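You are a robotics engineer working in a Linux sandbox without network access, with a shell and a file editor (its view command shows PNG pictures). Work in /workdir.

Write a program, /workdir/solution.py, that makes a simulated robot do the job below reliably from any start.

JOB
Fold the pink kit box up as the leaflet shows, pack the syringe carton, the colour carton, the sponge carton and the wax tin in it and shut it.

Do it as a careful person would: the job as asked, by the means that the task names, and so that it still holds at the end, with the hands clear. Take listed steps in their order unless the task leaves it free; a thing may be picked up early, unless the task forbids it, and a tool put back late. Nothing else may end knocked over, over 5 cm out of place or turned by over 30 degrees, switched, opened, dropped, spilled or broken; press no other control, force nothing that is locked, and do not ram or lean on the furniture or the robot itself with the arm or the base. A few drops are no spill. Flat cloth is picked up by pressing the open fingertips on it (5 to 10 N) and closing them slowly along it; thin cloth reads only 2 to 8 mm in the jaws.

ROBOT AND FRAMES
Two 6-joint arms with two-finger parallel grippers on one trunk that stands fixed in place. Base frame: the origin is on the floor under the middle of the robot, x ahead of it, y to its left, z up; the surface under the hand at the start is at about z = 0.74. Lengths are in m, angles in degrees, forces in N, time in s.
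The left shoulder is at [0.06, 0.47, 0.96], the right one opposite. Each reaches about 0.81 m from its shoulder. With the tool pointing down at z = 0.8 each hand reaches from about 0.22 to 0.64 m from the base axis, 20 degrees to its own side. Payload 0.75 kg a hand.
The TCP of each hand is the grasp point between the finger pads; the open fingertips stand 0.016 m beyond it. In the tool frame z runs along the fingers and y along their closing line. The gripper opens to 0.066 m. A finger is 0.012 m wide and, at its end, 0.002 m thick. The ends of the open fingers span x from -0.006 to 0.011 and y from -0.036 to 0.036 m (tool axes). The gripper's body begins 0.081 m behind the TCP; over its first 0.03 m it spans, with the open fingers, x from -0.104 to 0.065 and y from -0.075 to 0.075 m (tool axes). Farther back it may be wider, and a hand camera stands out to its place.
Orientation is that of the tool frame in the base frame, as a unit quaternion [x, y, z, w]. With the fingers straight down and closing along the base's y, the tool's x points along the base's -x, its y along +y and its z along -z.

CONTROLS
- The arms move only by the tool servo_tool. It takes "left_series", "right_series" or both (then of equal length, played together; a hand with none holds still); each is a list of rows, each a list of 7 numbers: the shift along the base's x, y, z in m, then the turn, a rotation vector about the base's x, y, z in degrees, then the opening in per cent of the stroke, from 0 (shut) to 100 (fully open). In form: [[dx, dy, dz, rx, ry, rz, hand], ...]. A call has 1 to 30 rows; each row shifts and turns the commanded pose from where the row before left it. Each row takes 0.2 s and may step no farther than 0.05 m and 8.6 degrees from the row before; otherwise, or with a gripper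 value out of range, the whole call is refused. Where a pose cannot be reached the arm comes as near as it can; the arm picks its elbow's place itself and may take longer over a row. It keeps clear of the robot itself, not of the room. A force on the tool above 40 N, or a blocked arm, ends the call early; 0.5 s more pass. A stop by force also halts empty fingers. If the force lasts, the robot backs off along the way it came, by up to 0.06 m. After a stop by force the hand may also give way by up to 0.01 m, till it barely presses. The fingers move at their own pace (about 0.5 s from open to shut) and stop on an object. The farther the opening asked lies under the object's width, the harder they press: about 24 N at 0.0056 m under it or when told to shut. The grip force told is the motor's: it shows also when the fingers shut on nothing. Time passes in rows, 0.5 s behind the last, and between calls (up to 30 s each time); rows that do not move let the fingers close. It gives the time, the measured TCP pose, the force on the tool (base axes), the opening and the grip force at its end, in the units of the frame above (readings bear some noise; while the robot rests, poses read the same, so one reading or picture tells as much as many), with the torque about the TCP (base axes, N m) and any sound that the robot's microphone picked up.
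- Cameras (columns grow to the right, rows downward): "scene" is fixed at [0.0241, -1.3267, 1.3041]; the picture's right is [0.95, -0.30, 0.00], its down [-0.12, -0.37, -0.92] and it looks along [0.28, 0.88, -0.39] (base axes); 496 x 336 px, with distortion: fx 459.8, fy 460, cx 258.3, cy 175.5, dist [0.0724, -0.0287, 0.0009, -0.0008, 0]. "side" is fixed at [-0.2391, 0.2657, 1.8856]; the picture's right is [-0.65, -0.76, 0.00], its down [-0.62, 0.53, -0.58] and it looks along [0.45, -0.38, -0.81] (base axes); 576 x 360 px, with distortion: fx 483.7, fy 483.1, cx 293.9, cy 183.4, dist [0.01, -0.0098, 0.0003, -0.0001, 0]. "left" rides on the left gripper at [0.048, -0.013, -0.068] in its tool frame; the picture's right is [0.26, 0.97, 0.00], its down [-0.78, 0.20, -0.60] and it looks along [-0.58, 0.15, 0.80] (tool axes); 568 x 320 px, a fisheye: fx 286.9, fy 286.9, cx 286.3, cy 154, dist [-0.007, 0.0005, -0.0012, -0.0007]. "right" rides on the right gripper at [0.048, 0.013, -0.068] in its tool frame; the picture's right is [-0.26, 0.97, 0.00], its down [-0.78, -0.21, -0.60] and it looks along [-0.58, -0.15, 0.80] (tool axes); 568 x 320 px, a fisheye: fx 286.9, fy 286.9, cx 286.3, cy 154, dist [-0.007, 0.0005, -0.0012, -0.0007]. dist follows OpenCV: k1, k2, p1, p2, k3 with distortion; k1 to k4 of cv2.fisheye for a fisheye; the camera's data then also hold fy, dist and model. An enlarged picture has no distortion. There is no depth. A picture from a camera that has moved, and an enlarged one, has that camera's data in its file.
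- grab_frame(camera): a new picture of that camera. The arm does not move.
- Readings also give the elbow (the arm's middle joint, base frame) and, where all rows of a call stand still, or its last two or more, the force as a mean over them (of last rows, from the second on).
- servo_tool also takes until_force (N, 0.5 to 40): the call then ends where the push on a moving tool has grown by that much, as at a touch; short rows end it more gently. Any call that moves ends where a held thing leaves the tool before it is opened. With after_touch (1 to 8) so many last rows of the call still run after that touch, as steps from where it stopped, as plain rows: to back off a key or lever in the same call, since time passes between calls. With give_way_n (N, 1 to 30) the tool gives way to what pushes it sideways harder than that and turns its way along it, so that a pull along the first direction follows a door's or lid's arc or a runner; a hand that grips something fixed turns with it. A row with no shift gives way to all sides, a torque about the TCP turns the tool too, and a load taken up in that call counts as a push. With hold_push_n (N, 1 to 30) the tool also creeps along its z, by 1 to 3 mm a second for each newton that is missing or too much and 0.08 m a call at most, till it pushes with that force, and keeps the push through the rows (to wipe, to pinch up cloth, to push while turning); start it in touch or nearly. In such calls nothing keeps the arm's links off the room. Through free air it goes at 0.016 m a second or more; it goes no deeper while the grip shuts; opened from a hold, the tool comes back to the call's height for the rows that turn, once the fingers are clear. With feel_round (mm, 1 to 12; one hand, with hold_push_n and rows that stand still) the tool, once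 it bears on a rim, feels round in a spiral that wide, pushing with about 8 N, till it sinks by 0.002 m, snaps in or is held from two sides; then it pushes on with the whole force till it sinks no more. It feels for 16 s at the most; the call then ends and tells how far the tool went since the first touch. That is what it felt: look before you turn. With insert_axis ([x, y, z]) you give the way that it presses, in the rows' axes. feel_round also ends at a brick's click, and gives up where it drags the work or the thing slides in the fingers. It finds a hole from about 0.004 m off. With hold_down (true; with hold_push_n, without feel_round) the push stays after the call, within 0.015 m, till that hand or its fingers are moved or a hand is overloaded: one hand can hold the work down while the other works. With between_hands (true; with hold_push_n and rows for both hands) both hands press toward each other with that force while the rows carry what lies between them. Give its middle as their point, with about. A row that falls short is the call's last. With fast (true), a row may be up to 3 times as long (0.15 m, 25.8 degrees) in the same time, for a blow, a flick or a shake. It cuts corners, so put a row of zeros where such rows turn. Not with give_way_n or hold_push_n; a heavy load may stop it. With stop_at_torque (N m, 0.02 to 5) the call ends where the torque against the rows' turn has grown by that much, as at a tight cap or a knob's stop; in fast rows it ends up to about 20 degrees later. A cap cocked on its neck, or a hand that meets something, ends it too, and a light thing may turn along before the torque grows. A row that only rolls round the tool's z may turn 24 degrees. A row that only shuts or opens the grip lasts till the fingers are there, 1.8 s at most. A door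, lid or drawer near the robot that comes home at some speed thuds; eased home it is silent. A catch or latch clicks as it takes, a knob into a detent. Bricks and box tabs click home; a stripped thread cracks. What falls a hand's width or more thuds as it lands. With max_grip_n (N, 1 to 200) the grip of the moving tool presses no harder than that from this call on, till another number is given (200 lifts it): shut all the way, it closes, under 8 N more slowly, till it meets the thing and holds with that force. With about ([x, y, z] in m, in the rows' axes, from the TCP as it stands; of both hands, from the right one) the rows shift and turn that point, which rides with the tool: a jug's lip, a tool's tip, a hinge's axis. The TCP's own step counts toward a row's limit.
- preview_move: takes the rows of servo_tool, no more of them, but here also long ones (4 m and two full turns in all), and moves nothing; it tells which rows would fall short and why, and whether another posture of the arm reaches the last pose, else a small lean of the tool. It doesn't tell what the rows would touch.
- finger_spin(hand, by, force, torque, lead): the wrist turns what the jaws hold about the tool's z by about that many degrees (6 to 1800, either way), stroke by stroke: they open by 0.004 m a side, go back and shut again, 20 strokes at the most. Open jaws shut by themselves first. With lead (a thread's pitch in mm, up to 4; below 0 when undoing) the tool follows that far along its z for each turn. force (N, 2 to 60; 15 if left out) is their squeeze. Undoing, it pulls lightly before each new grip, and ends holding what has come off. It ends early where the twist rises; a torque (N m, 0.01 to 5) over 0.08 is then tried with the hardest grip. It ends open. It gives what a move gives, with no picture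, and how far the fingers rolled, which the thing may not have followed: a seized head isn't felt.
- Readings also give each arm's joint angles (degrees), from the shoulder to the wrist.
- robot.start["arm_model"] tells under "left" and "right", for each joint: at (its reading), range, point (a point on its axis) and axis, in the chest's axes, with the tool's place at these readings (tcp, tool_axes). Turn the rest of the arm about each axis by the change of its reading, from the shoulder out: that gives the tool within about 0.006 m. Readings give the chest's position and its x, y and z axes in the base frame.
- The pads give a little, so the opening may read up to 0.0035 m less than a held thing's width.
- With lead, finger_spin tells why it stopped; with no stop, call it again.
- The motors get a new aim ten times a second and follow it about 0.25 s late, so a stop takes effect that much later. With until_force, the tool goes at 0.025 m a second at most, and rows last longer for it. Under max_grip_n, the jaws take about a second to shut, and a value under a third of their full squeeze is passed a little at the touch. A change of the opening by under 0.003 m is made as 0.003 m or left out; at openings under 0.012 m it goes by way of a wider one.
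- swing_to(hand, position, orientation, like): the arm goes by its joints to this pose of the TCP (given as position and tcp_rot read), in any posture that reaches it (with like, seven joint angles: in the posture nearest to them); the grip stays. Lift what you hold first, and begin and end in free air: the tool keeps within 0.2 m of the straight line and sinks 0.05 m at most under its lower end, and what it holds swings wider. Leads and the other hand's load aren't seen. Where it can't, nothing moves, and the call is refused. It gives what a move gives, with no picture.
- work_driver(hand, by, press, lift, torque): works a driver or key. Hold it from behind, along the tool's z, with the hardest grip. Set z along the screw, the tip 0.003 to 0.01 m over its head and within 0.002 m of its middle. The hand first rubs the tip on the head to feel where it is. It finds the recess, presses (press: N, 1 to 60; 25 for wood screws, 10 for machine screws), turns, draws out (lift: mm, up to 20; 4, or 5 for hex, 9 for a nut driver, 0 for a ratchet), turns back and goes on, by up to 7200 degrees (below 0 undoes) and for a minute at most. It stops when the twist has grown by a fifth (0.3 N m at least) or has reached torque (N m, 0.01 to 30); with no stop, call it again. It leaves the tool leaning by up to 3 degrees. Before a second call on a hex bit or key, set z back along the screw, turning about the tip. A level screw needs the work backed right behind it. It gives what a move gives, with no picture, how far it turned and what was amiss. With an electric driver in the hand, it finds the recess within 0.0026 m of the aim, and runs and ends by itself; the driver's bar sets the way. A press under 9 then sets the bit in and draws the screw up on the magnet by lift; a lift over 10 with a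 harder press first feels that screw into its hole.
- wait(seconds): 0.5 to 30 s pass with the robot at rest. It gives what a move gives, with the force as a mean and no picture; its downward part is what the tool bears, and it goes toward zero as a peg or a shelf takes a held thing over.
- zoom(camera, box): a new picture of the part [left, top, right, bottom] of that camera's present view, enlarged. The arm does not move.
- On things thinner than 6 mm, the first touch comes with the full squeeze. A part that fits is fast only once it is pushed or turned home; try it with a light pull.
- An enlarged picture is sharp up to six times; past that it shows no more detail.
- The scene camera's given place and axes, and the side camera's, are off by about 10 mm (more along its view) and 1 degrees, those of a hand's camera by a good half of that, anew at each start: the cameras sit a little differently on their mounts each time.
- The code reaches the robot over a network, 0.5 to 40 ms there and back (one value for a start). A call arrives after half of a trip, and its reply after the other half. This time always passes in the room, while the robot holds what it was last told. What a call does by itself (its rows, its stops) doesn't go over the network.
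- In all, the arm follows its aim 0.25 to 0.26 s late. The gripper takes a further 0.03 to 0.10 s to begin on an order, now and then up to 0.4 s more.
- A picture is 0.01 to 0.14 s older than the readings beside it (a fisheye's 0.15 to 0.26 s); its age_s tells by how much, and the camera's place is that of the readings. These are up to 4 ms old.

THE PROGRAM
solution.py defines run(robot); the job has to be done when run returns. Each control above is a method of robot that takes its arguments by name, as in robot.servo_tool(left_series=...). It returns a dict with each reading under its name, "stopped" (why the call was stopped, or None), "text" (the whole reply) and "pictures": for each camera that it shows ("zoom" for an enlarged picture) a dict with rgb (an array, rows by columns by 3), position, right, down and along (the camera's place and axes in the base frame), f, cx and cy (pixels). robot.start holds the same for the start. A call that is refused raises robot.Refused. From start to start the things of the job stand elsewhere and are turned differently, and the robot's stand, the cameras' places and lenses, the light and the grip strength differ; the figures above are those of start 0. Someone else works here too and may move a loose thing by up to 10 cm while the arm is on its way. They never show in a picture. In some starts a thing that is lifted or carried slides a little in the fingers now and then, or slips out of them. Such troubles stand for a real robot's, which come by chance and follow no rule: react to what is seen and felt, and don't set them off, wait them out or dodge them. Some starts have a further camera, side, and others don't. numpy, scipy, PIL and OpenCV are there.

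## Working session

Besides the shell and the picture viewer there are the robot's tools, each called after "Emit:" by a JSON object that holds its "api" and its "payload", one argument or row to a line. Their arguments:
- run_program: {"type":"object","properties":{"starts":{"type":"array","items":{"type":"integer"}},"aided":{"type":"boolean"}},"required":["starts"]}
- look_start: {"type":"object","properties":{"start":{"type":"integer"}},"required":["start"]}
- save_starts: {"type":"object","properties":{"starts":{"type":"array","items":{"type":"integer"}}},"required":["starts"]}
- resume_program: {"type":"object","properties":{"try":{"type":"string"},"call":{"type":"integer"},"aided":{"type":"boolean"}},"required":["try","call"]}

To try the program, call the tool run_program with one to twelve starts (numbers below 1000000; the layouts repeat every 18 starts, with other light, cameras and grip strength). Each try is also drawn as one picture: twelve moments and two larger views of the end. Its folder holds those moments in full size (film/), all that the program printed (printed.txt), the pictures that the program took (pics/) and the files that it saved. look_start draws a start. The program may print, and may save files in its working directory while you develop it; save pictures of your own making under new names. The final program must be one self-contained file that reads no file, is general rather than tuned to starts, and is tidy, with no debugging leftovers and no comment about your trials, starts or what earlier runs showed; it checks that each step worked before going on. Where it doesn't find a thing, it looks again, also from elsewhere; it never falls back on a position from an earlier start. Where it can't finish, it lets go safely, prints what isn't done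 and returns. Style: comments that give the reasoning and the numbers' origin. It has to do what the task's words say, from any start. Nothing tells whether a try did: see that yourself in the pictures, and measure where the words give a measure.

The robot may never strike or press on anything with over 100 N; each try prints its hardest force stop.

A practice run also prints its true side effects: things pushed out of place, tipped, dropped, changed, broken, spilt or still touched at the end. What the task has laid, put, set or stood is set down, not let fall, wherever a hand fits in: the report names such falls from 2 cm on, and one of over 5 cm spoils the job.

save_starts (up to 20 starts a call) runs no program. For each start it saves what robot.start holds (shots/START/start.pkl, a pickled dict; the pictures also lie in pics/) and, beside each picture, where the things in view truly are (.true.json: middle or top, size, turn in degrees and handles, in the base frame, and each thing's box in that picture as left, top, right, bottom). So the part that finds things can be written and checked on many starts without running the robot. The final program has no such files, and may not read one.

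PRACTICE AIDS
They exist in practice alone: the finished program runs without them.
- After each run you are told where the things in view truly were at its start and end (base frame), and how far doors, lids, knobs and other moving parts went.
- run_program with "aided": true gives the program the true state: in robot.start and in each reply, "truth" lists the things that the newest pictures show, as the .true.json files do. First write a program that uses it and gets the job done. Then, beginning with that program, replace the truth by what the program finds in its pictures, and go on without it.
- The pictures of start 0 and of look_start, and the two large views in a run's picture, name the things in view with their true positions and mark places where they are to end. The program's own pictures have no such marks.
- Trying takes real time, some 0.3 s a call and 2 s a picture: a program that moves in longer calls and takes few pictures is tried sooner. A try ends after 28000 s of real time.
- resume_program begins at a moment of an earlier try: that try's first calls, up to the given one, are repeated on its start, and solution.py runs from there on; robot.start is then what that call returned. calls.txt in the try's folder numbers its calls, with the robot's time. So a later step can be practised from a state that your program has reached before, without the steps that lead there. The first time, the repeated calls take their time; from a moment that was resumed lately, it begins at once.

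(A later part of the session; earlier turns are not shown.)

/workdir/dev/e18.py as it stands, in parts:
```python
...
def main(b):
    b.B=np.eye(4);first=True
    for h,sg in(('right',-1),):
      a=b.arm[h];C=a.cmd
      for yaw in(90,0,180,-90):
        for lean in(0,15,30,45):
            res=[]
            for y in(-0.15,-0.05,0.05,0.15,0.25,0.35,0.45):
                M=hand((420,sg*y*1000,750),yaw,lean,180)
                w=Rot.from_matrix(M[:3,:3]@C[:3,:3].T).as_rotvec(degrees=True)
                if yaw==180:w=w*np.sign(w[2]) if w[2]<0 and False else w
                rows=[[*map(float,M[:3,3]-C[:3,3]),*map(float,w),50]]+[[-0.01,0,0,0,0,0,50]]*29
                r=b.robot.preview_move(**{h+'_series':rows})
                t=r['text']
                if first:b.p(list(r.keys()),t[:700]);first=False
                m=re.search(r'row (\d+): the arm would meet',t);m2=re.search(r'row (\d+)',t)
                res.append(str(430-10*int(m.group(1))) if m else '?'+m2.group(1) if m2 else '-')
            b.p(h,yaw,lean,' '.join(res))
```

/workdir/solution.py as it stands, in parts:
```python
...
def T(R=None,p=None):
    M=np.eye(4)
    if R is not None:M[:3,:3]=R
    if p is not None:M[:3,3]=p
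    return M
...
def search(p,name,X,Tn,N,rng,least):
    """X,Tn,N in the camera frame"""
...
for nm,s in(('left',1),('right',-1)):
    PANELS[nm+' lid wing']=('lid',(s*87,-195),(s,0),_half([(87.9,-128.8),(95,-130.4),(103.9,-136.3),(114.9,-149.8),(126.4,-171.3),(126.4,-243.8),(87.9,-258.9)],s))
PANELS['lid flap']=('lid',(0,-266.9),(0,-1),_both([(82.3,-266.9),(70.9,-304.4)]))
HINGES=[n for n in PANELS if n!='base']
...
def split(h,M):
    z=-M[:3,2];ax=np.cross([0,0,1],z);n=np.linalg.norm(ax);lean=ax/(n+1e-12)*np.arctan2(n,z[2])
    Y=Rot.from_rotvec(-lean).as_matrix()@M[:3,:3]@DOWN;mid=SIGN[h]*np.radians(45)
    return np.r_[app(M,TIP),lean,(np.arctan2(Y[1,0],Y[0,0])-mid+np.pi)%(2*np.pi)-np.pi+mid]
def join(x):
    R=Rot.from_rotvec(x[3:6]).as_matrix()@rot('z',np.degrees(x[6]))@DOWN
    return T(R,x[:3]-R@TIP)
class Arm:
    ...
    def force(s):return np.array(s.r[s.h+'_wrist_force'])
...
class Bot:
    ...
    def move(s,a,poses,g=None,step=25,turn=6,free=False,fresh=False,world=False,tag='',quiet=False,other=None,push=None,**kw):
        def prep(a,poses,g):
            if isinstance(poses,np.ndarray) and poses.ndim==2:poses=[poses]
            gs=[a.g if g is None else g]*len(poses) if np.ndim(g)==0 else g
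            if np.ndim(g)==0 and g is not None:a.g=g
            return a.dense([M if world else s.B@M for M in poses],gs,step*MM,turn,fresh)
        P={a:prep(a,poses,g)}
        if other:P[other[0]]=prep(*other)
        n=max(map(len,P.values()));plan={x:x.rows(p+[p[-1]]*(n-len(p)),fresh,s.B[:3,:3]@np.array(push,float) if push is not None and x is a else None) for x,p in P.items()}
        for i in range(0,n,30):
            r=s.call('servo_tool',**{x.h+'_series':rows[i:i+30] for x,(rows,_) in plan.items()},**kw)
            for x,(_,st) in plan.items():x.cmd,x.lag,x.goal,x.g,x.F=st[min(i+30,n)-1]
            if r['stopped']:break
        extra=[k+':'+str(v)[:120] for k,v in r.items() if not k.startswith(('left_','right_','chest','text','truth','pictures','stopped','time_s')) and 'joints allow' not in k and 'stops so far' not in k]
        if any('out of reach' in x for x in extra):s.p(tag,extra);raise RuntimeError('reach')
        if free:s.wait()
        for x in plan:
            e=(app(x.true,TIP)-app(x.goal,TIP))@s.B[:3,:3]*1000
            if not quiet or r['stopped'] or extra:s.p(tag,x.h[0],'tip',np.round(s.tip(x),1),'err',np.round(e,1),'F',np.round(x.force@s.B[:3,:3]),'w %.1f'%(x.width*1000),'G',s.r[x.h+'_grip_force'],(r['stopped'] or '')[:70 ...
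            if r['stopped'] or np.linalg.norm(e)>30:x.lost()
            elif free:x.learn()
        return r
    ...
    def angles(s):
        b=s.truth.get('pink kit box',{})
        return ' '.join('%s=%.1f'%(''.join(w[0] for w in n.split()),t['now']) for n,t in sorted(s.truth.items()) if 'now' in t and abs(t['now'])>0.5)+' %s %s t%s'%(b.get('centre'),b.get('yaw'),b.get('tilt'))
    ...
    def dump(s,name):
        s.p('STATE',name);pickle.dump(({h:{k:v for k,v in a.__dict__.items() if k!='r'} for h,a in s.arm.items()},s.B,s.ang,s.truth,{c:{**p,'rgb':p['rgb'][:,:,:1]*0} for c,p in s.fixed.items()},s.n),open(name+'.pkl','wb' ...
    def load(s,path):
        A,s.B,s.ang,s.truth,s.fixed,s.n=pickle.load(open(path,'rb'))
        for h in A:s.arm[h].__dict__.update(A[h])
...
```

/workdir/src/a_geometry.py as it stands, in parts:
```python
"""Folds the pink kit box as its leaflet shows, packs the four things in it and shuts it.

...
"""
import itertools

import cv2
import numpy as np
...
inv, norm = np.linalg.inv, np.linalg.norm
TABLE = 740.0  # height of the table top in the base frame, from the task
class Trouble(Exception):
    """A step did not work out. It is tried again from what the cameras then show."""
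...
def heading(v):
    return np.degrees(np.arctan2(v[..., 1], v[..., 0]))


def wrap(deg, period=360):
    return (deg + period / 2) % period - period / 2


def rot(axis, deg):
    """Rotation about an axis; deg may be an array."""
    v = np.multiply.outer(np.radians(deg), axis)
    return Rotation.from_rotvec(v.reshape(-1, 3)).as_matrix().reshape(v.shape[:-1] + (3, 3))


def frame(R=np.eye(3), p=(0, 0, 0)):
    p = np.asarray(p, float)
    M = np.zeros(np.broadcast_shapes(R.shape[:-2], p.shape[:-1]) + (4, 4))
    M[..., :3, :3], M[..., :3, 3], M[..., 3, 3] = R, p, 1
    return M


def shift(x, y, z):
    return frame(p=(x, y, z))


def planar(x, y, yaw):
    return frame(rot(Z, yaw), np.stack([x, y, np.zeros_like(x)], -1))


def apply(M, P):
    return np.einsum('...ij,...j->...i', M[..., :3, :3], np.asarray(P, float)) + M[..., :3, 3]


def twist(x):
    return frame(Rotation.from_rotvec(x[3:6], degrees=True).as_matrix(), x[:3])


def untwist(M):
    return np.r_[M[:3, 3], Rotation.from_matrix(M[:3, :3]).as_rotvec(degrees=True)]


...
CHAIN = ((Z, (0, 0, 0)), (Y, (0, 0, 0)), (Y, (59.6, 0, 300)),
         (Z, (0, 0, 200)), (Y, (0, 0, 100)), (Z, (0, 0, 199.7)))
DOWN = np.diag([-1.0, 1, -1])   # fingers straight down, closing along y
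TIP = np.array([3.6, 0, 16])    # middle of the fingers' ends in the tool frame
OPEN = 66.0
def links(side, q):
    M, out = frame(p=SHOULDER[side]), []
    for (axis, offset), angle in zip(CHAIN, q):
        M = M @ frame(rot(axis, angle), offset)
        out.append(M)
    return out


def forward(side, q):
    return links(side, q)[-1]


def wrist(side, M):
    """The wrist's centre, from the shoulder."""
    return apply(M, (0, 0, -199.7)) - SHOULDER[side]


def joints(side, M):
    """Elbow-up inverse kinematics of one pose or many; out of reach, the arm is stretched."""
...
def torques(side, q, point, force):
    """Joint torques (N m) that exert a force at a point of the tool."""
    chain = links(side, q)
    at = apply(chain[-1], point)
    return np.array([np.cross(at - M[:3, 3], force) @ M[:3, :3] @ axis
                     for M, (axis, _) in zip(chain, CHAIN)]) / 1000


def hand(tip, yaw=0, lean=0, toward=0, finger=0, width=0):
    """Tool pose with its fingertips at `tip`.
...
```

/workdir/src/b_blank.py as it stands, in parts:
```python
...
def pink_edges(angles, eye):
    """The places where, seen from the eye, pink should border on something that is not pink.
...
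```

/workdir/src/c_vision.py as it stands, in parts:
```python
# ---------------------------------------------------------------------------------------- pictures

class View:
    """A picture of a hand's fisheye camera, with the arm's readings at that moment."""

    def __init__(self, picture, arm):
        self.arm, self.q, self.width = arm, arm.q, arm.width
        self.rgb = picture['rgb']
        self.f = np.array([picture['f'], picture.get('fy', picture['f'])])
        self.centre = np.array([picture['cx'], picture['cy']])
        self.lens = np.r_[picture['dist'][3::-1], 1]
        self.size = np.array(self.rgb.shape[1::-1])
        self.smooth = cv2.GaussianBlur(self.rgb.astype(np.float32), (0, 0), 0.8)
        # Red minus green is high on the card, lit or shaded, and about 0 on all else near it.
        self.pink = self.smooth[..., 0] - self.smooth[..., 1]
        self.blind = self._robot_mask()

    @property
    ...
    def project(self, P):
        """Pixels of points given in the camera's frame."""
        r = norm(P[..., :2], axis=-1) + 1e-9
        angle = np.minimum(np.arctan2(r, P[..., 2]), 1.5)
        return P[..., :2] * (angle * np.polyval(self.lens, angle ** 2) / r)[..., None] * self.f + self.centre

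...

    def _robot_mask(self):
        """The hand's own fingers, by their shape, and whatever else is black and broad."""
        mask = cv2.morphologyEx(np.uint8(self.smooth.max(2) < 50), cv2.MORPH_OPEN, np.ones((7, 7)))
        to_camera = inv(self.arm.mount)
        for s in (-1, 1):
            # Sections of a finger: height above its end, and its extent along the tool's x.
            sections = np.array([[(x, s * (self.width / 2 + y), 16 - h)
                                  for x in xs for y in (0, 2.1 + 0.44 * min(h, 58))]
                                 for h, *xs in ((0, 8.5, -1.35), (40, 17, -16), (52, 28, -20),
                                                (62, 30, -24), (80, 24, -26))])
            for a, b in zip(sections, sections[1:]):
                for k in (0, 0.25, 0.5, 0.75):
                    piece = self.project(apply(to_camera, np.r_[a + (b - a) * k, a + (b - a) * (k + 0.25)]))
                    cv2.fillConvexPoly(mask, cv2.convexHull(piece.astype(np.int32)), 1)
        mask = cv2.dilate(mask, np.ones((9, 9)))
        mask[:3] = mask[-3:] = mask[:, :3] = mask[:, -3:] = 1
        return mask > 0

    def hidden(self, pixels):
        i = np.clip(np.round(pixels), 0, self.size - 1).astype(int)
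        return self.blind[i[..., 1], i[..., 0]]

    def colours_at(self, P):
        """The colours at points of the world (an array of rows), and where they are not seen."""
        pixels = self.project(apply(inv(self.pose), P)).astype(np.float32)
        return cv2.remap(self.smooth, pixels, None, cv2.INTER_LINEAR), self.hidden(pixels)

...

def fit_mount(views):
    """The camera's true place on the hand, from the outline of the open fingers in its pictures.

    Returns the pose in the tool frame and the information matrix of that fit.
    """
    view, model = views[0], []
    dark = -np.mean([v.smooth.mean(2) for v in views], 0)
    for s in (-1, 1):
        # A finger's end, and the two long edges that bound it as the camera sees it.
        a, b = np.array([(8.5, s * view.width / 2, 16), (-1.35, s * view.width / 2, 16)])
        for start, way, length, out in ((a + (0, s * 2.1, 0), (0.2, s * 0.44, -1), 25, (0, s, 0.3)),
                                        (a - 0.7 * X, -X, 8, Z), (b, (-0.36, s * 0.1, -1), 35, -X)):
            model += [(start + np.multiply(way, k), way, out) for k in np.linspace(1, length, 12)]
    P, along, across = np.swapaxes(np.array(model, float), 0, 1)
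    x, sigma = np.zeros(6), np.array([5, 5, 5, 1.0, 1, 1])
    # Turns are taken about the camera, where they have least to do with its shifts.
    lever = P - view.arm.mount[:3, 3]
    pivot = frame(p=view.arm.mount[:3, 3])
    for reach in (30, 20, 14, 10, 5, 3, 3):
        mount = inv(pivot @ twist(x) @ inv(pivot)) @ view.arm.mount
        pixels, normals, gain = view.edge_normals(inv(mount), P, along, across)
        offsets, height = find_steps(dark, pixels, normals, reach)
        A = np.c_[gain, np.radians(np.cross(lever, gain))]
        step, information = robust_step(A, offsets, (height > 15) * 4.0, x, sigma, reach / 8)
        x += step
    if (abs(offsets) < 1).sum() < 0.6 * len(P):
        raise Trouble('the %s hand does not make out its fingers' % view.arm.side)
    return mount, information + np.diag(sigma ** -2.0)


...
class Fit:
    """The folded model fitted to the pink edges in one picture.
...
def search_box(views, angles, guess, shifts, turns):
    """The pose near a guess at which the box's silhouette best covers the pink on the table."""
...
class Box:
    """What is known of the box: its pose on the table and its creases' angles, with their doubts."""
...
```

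```bash
cd /workdir/src && python3 - <<'E'
import re
s=open('a_geometry.py').read()
s=s.replace("import itertools\n","import itertools\nfrom functools import cached_property\n")
s=s.replace("zip(CHAIN, q):\n        M = M @","zip(CHAIN, np.moveaxis(q, -1, 0)):\n        M = M @")
s=s.replace("""    return np.array([np.cross(at - M[:3, 3], force) @ M[:3, :3] @ axis
                     for M, (axis, _) in zip(chain, CHAIN)]) / 1000""","""    return np.stack([(np.cross(at - M[..., :3, 3], force) * (M[..., :3, :3] @ axis)).sum(-1)
                     for M, (axis, _) in zip(chain, CHAIN)], -1) / 1000""")
open('a_geometry.py','w').write(s)
s=open('c_vision.py').read()
s=s.replace("        self.blind = self._robot_mask()\n","").replace("    def _robot_mask(self):","    @cached_property\n    def blind(self):")
s=s.replace("""    # Turns are taken about the camera, where they have least to do with its shifts.
    lever = P - view.arm.mount[:3, 3]
    pivot = frame(p=view.arm.mount[:3, 3])
""","""    lever = P - view.arm.mount[:3, 3]
""").replace("inv(pivot @ twist(x) @ inv(pivot)) @ view.arm.mount","remount(view.arm.mount, x)")
s=s.replace("def fit_mount(views):",'''def remount(mount, x):
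    """The camera's pose on the hand if the hand seems moved by x (shifts, turns about the lens)."""
    lens = frame(p=mount[:3, 3])
    return lens @ inv(twist(x)) @ inv(lens) @ mount


def fit_mount(views):''')
open('c_vision.py','w').write(s)
E
cat > e_arm.py <<'E'
# ---------------------------------------------------------------------------------------- the arms

# Measured on the robot, from the shoulder out: how stiffly each motor holds its aim (N m per
# degree), and by how many degrees friction leaves it short of it.
STIFFNESS = np.array([1.6, 4.0, 3.6, 0.75, 1.2, 0.2])
FRICTION = np.array([0.37, 0.8, 0.33, 0.22, 0.18, 0.33])
# The hand's outermost points in the tool frame: the ends of the fingers' rail, the bracket, the
# camera, the fingers' roots and the wrist. The first three follow the sizes given in the task.
HULL = np.array([(x, y, z) for xs, ys, zs in (((-14, 14), (-75, 75), (-81, -111)),
                                              ((-104,), (-22, 22), (-81, -130)),
                                              ((65,), (-25, 25), (-68, -100)),
                                              ((-22, 28), (-60, 60), (-40,)),
                                              ((-35, 35), (-35, 35), (-200,)))
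                 for x in xs for y in ys for z in zs], float)
PLATFORM = np.array([170.0, 90.0])  # x and z of the front upper edge of the robot's own platform
NO_PUSH = np.zeros(3)


class Arm:
    """One arm, moved by the true pose of its tool.

    The true joint angles are the read ones plus `offset`. The rows of servo_tool are steps of a
    commanded pose that cannot be read, so `aim` keeps book of it. Each aim lies beyond its goal by
    the friction, and by what the soft joints give under the force that the tool is to exert.
    """

    def __init__(self, rig, side):
        self.rig, self.side = rig, side
        self.offset = np.zeros(6)
        picture = rig.readings['pictures'][side]
        u, _, v = np.linalg.svd(np.column_stack([picture[k] for k in ('right', 'down', 'along')]))
        self.mount = inv(self.read_pose) @ frame(u @ v, np.multiply(picture['position'], 1000) - TABLE * Z)
        self.opening = self.width
        self.finger = 0  # which fingertip bears the load: +-1 as in hand(), 0 for the middle
        self.forget()

    def forget(self):
        """After a stop, the robot's aim is where the arm stands."""
        self.aim, self.goal, self.trust = self.read_pose, self.pose, 0
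        self.lag, self.load, self.trim = np.zeros(6), NO_PUSH, np.zeros(3)

    def reading(self, name):
        return np.array(self.rig.readings['%s_%s' % (self.side, name)], float)

    @property
    def read_pose(self):
        R = Rotation.from_quat(self.reading('tcp_rot')).as_matrix()
        return frame(R, self.reading('position') * 1000 - TABLE * Z)

    @property
    def q(self):
        return joints(self.side, self.read_pose)

    @property
    def pose(self):
        return forward(self.side, self.q + self.offset)

    @property
    def width(self):
        return float(self.reading('gripper_width')) * 1000

    @property
    def miss(self):
        """From the fingertips to where they should be."""
        return apply(self.goal, TIP) - apply(self.pose, TIP)

    def look(self):
        return View(self.rig.call('grab_frame', camera=self.side)['pictures'][self.side], self)

    def room(self, M, push=NO_PUSH):
        """How many mm the arm has to spare at a pose (or many), pushing with a force."""
        q = joints(self.side, M) - self.offset
        q = q + torques(self.side, q, TIP, push) / STIFFNESS
        # The robot refuses a wrist beyond 598 mm, and aims that come within 20 mm of its platform.
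        aim = forward(self.side, q)
        spare = [593 - norm(wrist(self.side, P), axis=-1) for P in (M, aim)]
        for P, keep in ((M, 8), (aim, 24)):
            beyond = apply(P[..., None, :, :], HULL)[..., ::2] - PLATFORM
            gap = np.where((beyond > 0).all(-1), norm(beyond, axis=-1), beyond.max(-1))
            spare.append(gap.min(-1) - keep)
        # Joint limits, and the straight wrist at which the forearm would spin; 1 degree is 3 mm.
        spare += [3 * (168 - abs(q[..., 3])), 3 * (168 - abs(q[..., 5])),
                  3 * (q[..., 4] - 12), 3 * (122 - q[..., 4]), 3 * (165 - q[..., 2])]
        if self.rig.leaflet:
            spare.append(self.rig.leaflet.distance(apply(M[..., None, :, :], HULL)).min(-1) - 8)
        return np.min(spare, 0)

    def _split(self, M):
        """Tip, lean and yaw: in these terms paths are straight and never wind the wrist up."""
        sideways = np.cross(M[:3, 2], Z)
        lean = sideways / (norm(sideways) + 1e-12) * np.degrees(np.arctan2(norm(sideways), -M[2, 2]))
        upright = Rotation.from_rotvec(-lean, degrees=True).as_matrix() @ M[:3, :3] @ DOWN
        middle = -45 if self.side == 'left' else 45
        return np.r_[apply(M, TIP), lean, wrap(heading(upright[:, 0]) - middle) + middle]

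    def _path(self, poses, openings, step, turn):
        a, was, path = self._split(self.goal), self.opening, []
        for M, opening in zip(poses, openings):
            b = self._split(M)
            count = int(max(norm(b[:3] - a[:3]) / step, norm(b[3:] - a[3:]) / turn, 0.01) - 1e-6) + 1
            for k in np.arange(1, count + 1) / count:
                x = a + (b - a) * k
                R = Rotation.from_rotvec(x[3:6], degrees=True).as_matrix() @ rot(Z, x[6]) @ DOWN
                path.append((frame(R, x[:3] - R @ TIP), was + (opening - was) * k))
            a, was = b, opening
        return path

    def move(self, poses, opening=None, push=None, step=25, turn=6, rest=0, **options):
        """Runs through poses, then rests for some rows. Returns why the robot stopped, or None.

        `opening` is one width, taken up at once, or one for each pose. The force that the tool
        exerts goes over to `push` along the way. `step` and `turn` are the most for a row.
        """
        poses = np.reshape(poses, (-1, 4, 4))
        if np.ndim(opening) == 0:
            self.opening = self.opening if opening is None else opening
            opening = [self.opening] * len(poses)
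        path = self._path(poses, opening, step, turn)
        loads = np.linspace(self.load, self.load if push is None else push, len(path) + 1)[1:]
        plan = [(*point, load) for point, load in zip(path, loads)]
        plan += plan[-1:] * rest
        if (norm(wrist(self.side, poses), axis=-1) > 600).any():
            raise Trouble('the %s arm does not reach its goal' % self.side)
        for first in range(0, len(plan), 30):
            rows = [self._row(*point) for point in plan[first:first + 30]]
            reply = self.rig.call('servo_tool', **{self.side + '_series': rows}, **options)
            stopped = reply['stopped'] or ('it fell short' if norm(self.miss) > 35 else None)
            if stopped:
                self.forget()
                return stopped
        return None

    def _row(self, M, opening, load):
        q = joints(self.side, M)
        # Friction changes sides as soon as a joint's goal has moved by a tenth of a degree.
        self.lag = np.clip(self.lag + (q - joints(self.side, self.goal)) / 0.06, -1, 1)
        q = q - self.offset
        point = TIP + Y * self.finger * min(opening + 3, OPEN) / 2
        aim = forward(self.side, q + FRICTION * self.lag + torques(self.side, q, point, load) / STIFFNESS)
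        way = aim[:3, 3] + self.trim - self.aim[:3, 3]
        turn = Rotation.from_matrix(aim[:3, :3] @ self.aim[:3, :3].T).as_rotvec(degrees=True)
        part = min(1, 49 / (norm(way) + 1e-9), 8.5 / (norm(turn) + 1e-9))  # a row's limits
        R = Rotation.from_rotvec(turn * part, degrees=True).as_matrix()
        self.aim = frame(R @ self.aim[:3, :3], self.aim[:3, 3] + way * part)
        self.goal, self.opening, self.load = M, opening, load
        return np.r_[way * part / 1000, turn * part, np.clip(100 * opening / OPEN, 0, 100)].tolist()

    def reach(self, poses, opening=None, within=None, **options):
        """Moves through free air and comes to rest, with `within` that near to the last pose."""
        poses = np.reshape(poses, (-1, 4, 4))
        for attempt in range(5):
            self.goal, self.load, self.trim = self.pose, NO_PUSH, np.zeros(3)
            stopped = self.move(poses, opening, rest=3, **options)
            if stopped and (attempt or 'force' in stopped or 'blocked' in stopped):
                raise Trouble('the %s arm was stopped: %s' % (self.side, stopped))
            if stopped:
                poses = poses[np.argmin(norm(poses[:, :3, 3] - self.pose[:3, 3], axis=1)):]
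                continue
            # Nothing touches the tool, so what a moved joint misses by is an error in the books.
            wrong = (self.q + self.offset - joints(self.side, self.goal)) * abs(self.lag)
            self.aim = forward(self.side, joints(self.side, self.aim) + wrong * (0.6 if self.trust else 1))
            self.trust += 1
            if within is None or norm(self.miss) < within or attempt > 2:
                return
            poses = poses[-1:]

    def travel(self, M, height, opening=None, within=None):
        """Goes to a pose by way of a height that clears whatever lies between."""
        ends = [self.pose, M]
        over = [shift(0, 0, max(0, height - apply(P, TIP)[2])) @ P for P in ends]
        near = norm(ends[0][:2, 3] - M[:2, 3]) < 15 and norm(untwist(inv(ends[0]) @ M)[3:]) < 10
        self.reach([M] if near else [*over, M], opening, within, step=35, turn=7)

    def grip(self, opening, force=200, rows=6):
        """Opens or shuts the jaws in place; under a force limit they need over a second."""
        return self.move([self.goal] * rows, opening, max_grip_n=force)


class Rig:
    """The robot: its latest readings, its two arms, and the leaflet that they must keep clear of."""

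    def __init__(self, robot):
        self.robot, self.readings, self.leaflet = robot, robot.start, None
        self.left, self.right = Arm(self, 'left'), Arm(self, 'right')
        self.arms = (self.left, self.right)

    def call(self, name, **arguments):
        try:
            reply = getattr(self.robot, name)(**arguments)
        except self.robot.Refused as refusal:
            raise Trouble('the robot refused %s: %s' % (name, refusal)) from refusal
        if 'left_position' in reply:
            self.readings = reply
        return reply

    def wait(self, seconds):
        self.call('wait', seconds=seconds)


def looking_at(target, distance, yaw=0, lean=0, toward=0):
    """Tool pose whose camera has the target in the part of its picture that the fingers leave free."""
    R = hand((0, 0, 0), yaw, lean, toward)[:3, :3]
    # The lens sits at (48, 0, -68); that free part lies 22 degrees ahead of the fingers' axis.
    return frame(R, np.asarray(target, float) - R @ ((48, 0, -68) + distance * rot(Y, -22) @ Z))


class Calibration:
    """Joint offsets and camera mounts that make all pictures of the resting box agree."""

    def __init__(self, rig, views):
        self.arms = rig.arms
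        self.mounts, weights = [], []
        for arm in self.arms:
            mount, information = fit_mount([v for v in views if v.arm is arm])
            arm.mount = mount
            self.mounts.append(mount)
            # Offsets are 1 to 2 degrees a joint.
            weights.append(np.block([[np.eye(6) / 1.7, np.zeros((6, 6))],
                                     [np.zeros((6, 6)), np.linalg.cholesky(information).T]]))
        self.weights = np.array(weights)
        self.x = np.zeros((2, 12))
        self.places, self.sightings = [], []

    def begin(self, pose):
        """Starts a series of pictures during which the box stays where it is."""
        self.places.append([*pose[:2, 3], heading(pose[:, 0])])

    def add(self, view, fit):
        C = inv(view.pose) @ fit.pose
        # The fit's own doubt, and 0.4 mm and 0.08 degrees that the joints add from pose to pose.
        doubt = inv(fit.information + np.diag(np.r_[np.full(6, 1e-4), np.full(len(NAMES), 1.0)]))[:6, :6]
        swing = np.eye(6)
        swing[:3, 3:] = np.radians(np.cross(inv(C)[:3, 3], np.eye(3))).T
        doubt += swing @ np.diag(np.repeat([0.4, 0.08], 3) ** 2) @ swing.T
        self.sightings.append((self.arms.index(view.arm), view.q, len(self.places) - 1, inv(C),
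                               np.linalg.cholesky(inv(doubt)).T))

    def _misfits(self, x):
        own, places = x[:24].reshape(2, 12), x[24:].reshape(-1, 3)
        mounts = [remount(mount, part[6:]) for mount, part in zip(self.mounts, own)]
        out = [(self.weights @ own[..., None]).ravel()]
        for k, q, place, seen, weight in self.sightings:
            camera = forward(self.arms[k].side, q + own[k, :6]) @ mounts[k]
            misfit = weight @ untwist(seen @ inv(camera) @ planar(*places[place]))
            # A picture that disagrees with the rest by far counts for little.
            out.append(misfit / (1 + (misfit ** 2).sum() / 30) ** 0.25)
        return np.concatenate(out)

    def solve(self):
        """Sets the arms' calibration and returns the box's pose."""
        x = least_squares(self._misfits, np.r_[self.x.ravel(), np.ravel(self.places)], max_nfev=12).x
        self.x, self.places = x[:24].reshape(2, 12), list(x[24:].reshape(-1, 3))
        for arm, mount, part in zip(self.arms, self.mounts, self.x):
            arm.offset, arm.mount = part[:6], remount(mount, part[6:])
            arm.goal = arm.pose
        return planar(*self.places[-1])


E
cat > f_job.py <<'E'
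# ----------------------------------------------------------------------------------------- the job

class Bench:
    """The scene as it is known, and the ways of looking at it."""

    def __init__(self, robot):
        self.rig = Rig(robot)
        self.left, self.right = self.rig.arms
        self.box, self.calibration, self.views = Box(), None, []

    def park(self, arm):
        """Takes an arm to its own side, out of the other's way."""
        arm.travel(hand((290, 340 if arm is self.left else -380, 230)), 230, OPEN)

    def survey(self):
        """Looks the table over, finds the flat blank and calibrates the arms on it."""
        self.views = []
        for arm in self.rig.arms:
            self.park(arm)
        for arm, places in ((self.left, (340, 130)), (self.right, (-380, -170))):
            # Leaning toward the robot, the camera looks at the table's far side and the leaflet.
            for y, lean in zip(np.repeat(places, 2), (-25, 18, 18, -25)):
                arm.travel(hand((300, y, 260), 0, lean), 230)
                self.views.append(arm.look())
            self.park(arm)
        self.calibration = self.calibration or Calibration(self.rig, self.views)
        self.box.pose = search_box(self.views, self.box.angles, planar(400, -150, 0), 320, 60)
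        self.calibration.begin(self.box.pose)
        for view in sorted(self.views, key=self._blank_in_view, reverse=True)[:4]:
            self.calibrate_by(view)
        for arm in (self.right, self.left):
            self.calibrate(arm)
            self.park(arm)

    def _blank_in_view(self, view):
        return (~view.colours_at(apply(self.box.pose, RIM_POINT)[None])[1]).sum()

    def calibrate_by(self, view):
        """Adds a picture to the calibration if it shows the box well."""
        box, sigma = self.box, np.r_[25, 25, 15, 4, 4, 4, np.clip(self.box.doubt, 0.3, 2)]
        fit = Fit(view, box.pose, box.angles, sigma)
        if fit.share < 0.75:
            fit = max(fit, Fit(view, search_box([view], box.angles, box.pose, 80, 15), box.angles, sigma),
                      key=lambda f: f.found.sum())
        # The first fit's search was drawn to its guess; this one starts from the answer.
        fit = Fit(view, fit.pose, box.angles, np.minimum(sigma, [4] * 3 + [1] * 3 + [2] * len(NAMES)))
        if fit.share < 0.65 or fit.found.sum() < 80:
            return False
        self.calibration.add(view, fit)
        box.pose = self.calibration.solve()
        return True

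    def calibrate(self, arm):
        """Looks at the box's near end with the hand turned and leant in ways as it will be at work."""
        s, good = (1 if arm is self.left else -1), 0
        for u, v, distance, yaw, lean, toward in (
                (0, 100, 270, 0, 0, 0), (60, 90, 220, -90, 15, 90), (-60, 100, 200, 0, 40, 90),
                (0, 120, 210, 90, 25, 45), (60, 60, 230, -45, 30, 180), (-80, 110, 190, 0, 25, 20),
                (0, 90, 330, -60, 35, 100), (0, 110, 280, 30, 45, 110), (0, 130, 340, 0, 30, 120),
                (0, 150, 380, -90, 30, 90), (0, 150, 400, -45, 45, 130)):
            v += 50 * (arm is self.right)
            M = self.box.pose @ looking_at((u, s * v, 0), distance, s * yaw, lean, s * toward)
            # The leaflet stands behind the blank and leans away from it.
            tip = apply(M, TIP)
            if arm.room(M) > 0 and tip[0] < self.box.pose[0, 3] + 60 and apply(inv(self.box.pose), tip)[0] < 60:
                arm.travel(M, 120, OPEN)
                self.views.append(arm.look())
                good += self.calibrate_by(self.views[-1])
            if good == 6:
                break
        return good


class Job(Bench):
    def steps(self):
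        return [self.survey]


E
cat > ../dev/wrap.py <<'E'
# ---- development harness (not part of the final program)
import pickle, sys, time, traceback, io
TRUE = {n: ('pink kit box ' + n.replace('far', 'left').replace('near', 'right').replace('wing', 'lid wing').replace('flap', 'lid flap')) for n in NAMES}
class Spy:
    def __init__(s, robot):
        s.robot = robot; s.start = robot.start; s.Refused = robot.Refused; s.n = 0; s.truth = {}; s.fresh = {}
        s.out = open('out.txt', 'w'); s.data = open('data.pkl', 'wb'); s.note(robot.start)
    def note(s, r):
        if r.get('pictures') and 'truth' in r:
            s.fresh = {t['name']: t for t in r['truth']}; s.truth.update(s.fresh)
    def p(s, *a): print(s.n, *a, file=s.out, flush=True)
    def __getattr__(s, name):
        def f(**kw):
            r = getattr(s.robot, name)(**kw); s.n += 1; s.note(r)
            extra = [k[:40] + ':' + str(v)[:150] for k, v in r.items() if not k.startswith(('left_', 'right_', 'chest', 'text', 'truth', 'pictures', 'stopped', 'time_s')) and 'joints allow' not in k and 'stops so far' not in k and 'ush' not in k]
            if name != 'preview_move' and (r.get('stopped') or extra): s.p('  !', name, (r.get('stopped') or '')[:110], *extra)
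            return r
        return f
class Pk(pickle.Pickler):
    def persistent_id(s, o):
        if isinstance(o, type) and o.__module__ == View.__module__ and o.__name__ in globals(): return o.__name__
        if isinstance(o, Spy): return 'SPY'
class Un(pickle.Unpickler):
    def persistent_load(s, n): return globals().get(n)
def _vget(s): return {k: v for k, v in s.__dict__.items() if k not in ('smooth', 'pink', 'blind')}
def _vset(s, d):
    s.__dict__.update(d); s.smooth = cv2.GaussianBlur(s.rgb.astype(np.float32), (0, 0), 0.8); s.pink = s.smooth[..., 0] - s.smooth[..., 1]
View.__getstate__ = _vget; View.__setstate__ = _vset
Rig.__getstate__ = lambda s: {**s.__dict__, 'readings': {k: v for k, v in s.readings.items() if k not in ('pictures', 'truth')}}
def record(kind, *o): Pk(SPY.data).dump((kind, SPY.n, *o)); SPY.data.flush()
def records(path):
    f = open(path, 'rb')
    while f.peek(1): yield Un(f).load()
def P(*a): SPY.p(*a)
def r1(x): return np.round(x, 1)
def true_pose(truth):
    b = truth.get('pink kit box')
    return None if b is None else planar(b['centre'][0] * 1000, b['centre'][1] * 1000, b['yaw'] - 180)
def xyy(M): return r1([M[0, 3], M[1, 3], heading(M[:, 0])])
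def short(n): return ''.join(w[0] for w in n.split()) if ' ' in n else n
def draw(view, pose, angles):
    im = view.rgb[..., ::-1].copy(); C = inv(view.pose) @ pose
    _, Q, _, _ = pink_edges(angles, inv(C)[:3, 3]); px = view.project(apply(C, Q))
    for a in px[~view.hidden(px)]: cv2.circle(im, (int(round(a[0])), int(round(a[1]))), 0, (0, 255, 0), -1)
    return im
_update = Box.update
def update(s, view):
    before = (s.pose.copy(), s.angles.copy(), s.doubt.copy()); ok = _update(s, view); T = SPY.fresh
    record('update', view, before, T)
    bad = []
    for i, n in enumerate(NAMES):
        t = T.get(TRUE[n], {}).get('now')
        if i and (before[2][i] > 4 or (t is not None and abs(t - s.angles[i]) > 2.5)): bad.append('%s=%.0f(%s)%s' % (short(n), s.angles[i], '-' if t is None else '%.0f' % t, '?' if s.doubt[i] > 3 else ''))
    B = true_pose(T); e = None if B is None else xyy(inv(B) @ s.pose)
    if bad or not ok or VERBOSE or (e is not None and abs(e).max() > 3): P('   see', view.arm.side[0], 'ok' if ok else 'FAIL', '%d/%.2f' % (s.fit.found.sum(), s.fit.share), np.round(xyy(s.pose)).astype(int), 'err', e, *bad)
    return ok
Box.update = update
VERBOSE = False; RESUME = None; LAST = 99; EXTRA = None
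def run(robot):
    global SPY
    np.set_printoptions(suppress=True); SPY = Spy(robot); first = 0
    if RESUME:
        job, SPY.n, SPY.truth, first = Un(open(RESUME, 'rb')).load()
    else: job = Job(SPY)
    try:
        for k, step in enumerate(job.steps()):
            if k < first or k > LAST: continue
            if k > first or not RESUME:
                if k: Pk(open('s%d.pkl' % k, 'wb')).dump((job, SPY.n, SPY.truth, k))
            P('STEP', k, step.__name__, 't=%.0f' % job.rig.readings['time_s'], 'cpu=%.0f' % time.process_time())
            job.attempt(step) if hasattr(job, 'attempt') else step()
        Pk(open('s%d.pkl' % (min(k, LAST) + 1), 'wb')).dump((job, SPY.n, SPY.truth, min(k, LAST) + 1)); P('END t=%.0f' % job.rig.readings['time_s'], 'cpu=%.0f' % time.process_time())
        if EXTRA: EXTRA(job)
    except Exception:
        P('EXC', traceback.format_exc()[-700:]); Pk(open('sx.pkl', 'wb')).dump((job, SPY.n, SPY.truth, k))
E
cat > ../dev/x_keep.py <<'E'
import re
def EXTRA(job):
    B = true_pose(SPY.truth); P('box', xyy(job.box.pose), 'err', xyy(inv(B) @ job.box.pose), len(job.calibration.sightings), [k for k, *_ in job.calibration.sightings])
    c = job.calibration; P(r1(c.x[0]), r1(c.x[1])); P(r1(norm(c._misfits(np.r_[c.x.ravel(), np.ravel(c.places)]).reshape(-1, 6), axis=1)))
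    rng = np.random.default_rng(int(abs(B[0, 3] * 7))); a = job.right; out = []
    for i in range(25):
        yaw, lean, tw, z = rng.choice([-90, 0, 90]) + rng.uniform(-25, 25), rng.uniform(0, 45) * rng.choice([0.3, 1]), rng.uniform(-180, 180), rng.uniform(-25, 30)
        M = hand((370, -200, z), yaw, lean, tw); C = a.aim; w = Rotation.from_matrix(M[:3, :3] @ C[:3, :3].T).as_rotvec(degrees=True)
        t = SPY.preview_move(right_series=[np.r_[(M[:3, 3] - C[:3, 3]) / 1000, w, 100].tolist()] + [[-0.007, 0, 0, 0, 0, 0, 100]] * 29)['text']
        m = re.search(r'row (\d+): the arm would meet', t)
        if m: out.append((yaw, lean, tw, z, 370 - 7 * (int(m.group(1)) - 1)))
    record('keep', out)
E
cat > ../dev/b.sh <<'E'
#!/bin/bash
# b.sh [extra files or python lines] -> solution.py with the harness
cd /workdir; cat src/[a-y]*.py dev/wrap.py > dev/lib.py; cp dev/lib.py solution.py
for a in "$@"; do if [ -f "dev/$a" ]; then cat "dev/$a" >> solution.py; else echo "$a" >> solution.py; fi; done
python3 -c "import ast;ast.parse(open('solution.py').read())"
E
chmod +x ../dev/b.sh; ../dev/b.sh x_keep.py; cd ../dev; cat > t_a.py <<'E'
from lib import *
import pickle,json
class FR:
    Refused=Exception
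for s in (4,7,11):
    r=FR();r.start=pickle.load(open(f'/workdir/shots/{s}/start.pkl','rb'));rig=Rig(r)
    vs=[View(r.start['pictures'][a.side],a) for a in rig.arms]
    t=time.time();c=Calibration(rig,vs);print([r1(a.mount[:3,3]) for a in rig.arms],time.time()-t)
    t=time.time();B=search_box(vs,np.zeros(15),planar(400,-150,0),320,60);print(xyy(B),time.time()-t)
    t=time.time();f=Fit(vs[1],B,np.zeros(15),np.r_[25,25,15,4,4,4,[0.3]*15]);print(f.share,f.found.sum(),r1(untwist(f.pose)),time.time()-t)
    c.begin(B);c.add(vs[1],f);t=time.time();print(xyy(c.solve()),time.time()-t, r1(rig.right.room(rig.right.pose)))
E
python3 t_a.py
```

```text
[array([ 55.3, -11. , -75.2]), array([ 43.9,  11.9, -67.6])] 0.014167547225952148
[388. -70.  -6.] 0.3190948963165283
0.8951612903225806 222.0 [390.9 -77.8   3.1   2.6   1.1  -6. ] 0.027239322662353516
[397.9 -96.5  -5.8] 0.04386091232299805 78.7
[array([ 43.6, -17.4, -61.8]), array([ 49.4,  16.3, -75.8])] 0.012845993041992188
[452. -46.  -3.] 0.29209041595458984
0.9438775510204082 370.0 [ 4.487e+02 -4.520e+01 -6.000e-01 -2.000e-01  9.000e-01 -2.900e+00] 0.029479503631591797
[457.5 -43.   -3. ] 0.027391910552978516 47.2
[array([ 49.1, -12. , -62.8]), array([ 42.1,   9. , -53.8])] 0.012767553329467773
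[ 424. -326.    9.] 0.291210412979126
0.9354838709677419 290.0 [ 424.4 -325.6    1.8    1.2   -1.1    7. ] 0.028438091278076172
[ 416.1 -335.2    7.1] 0.043746232986450195 126.3
```

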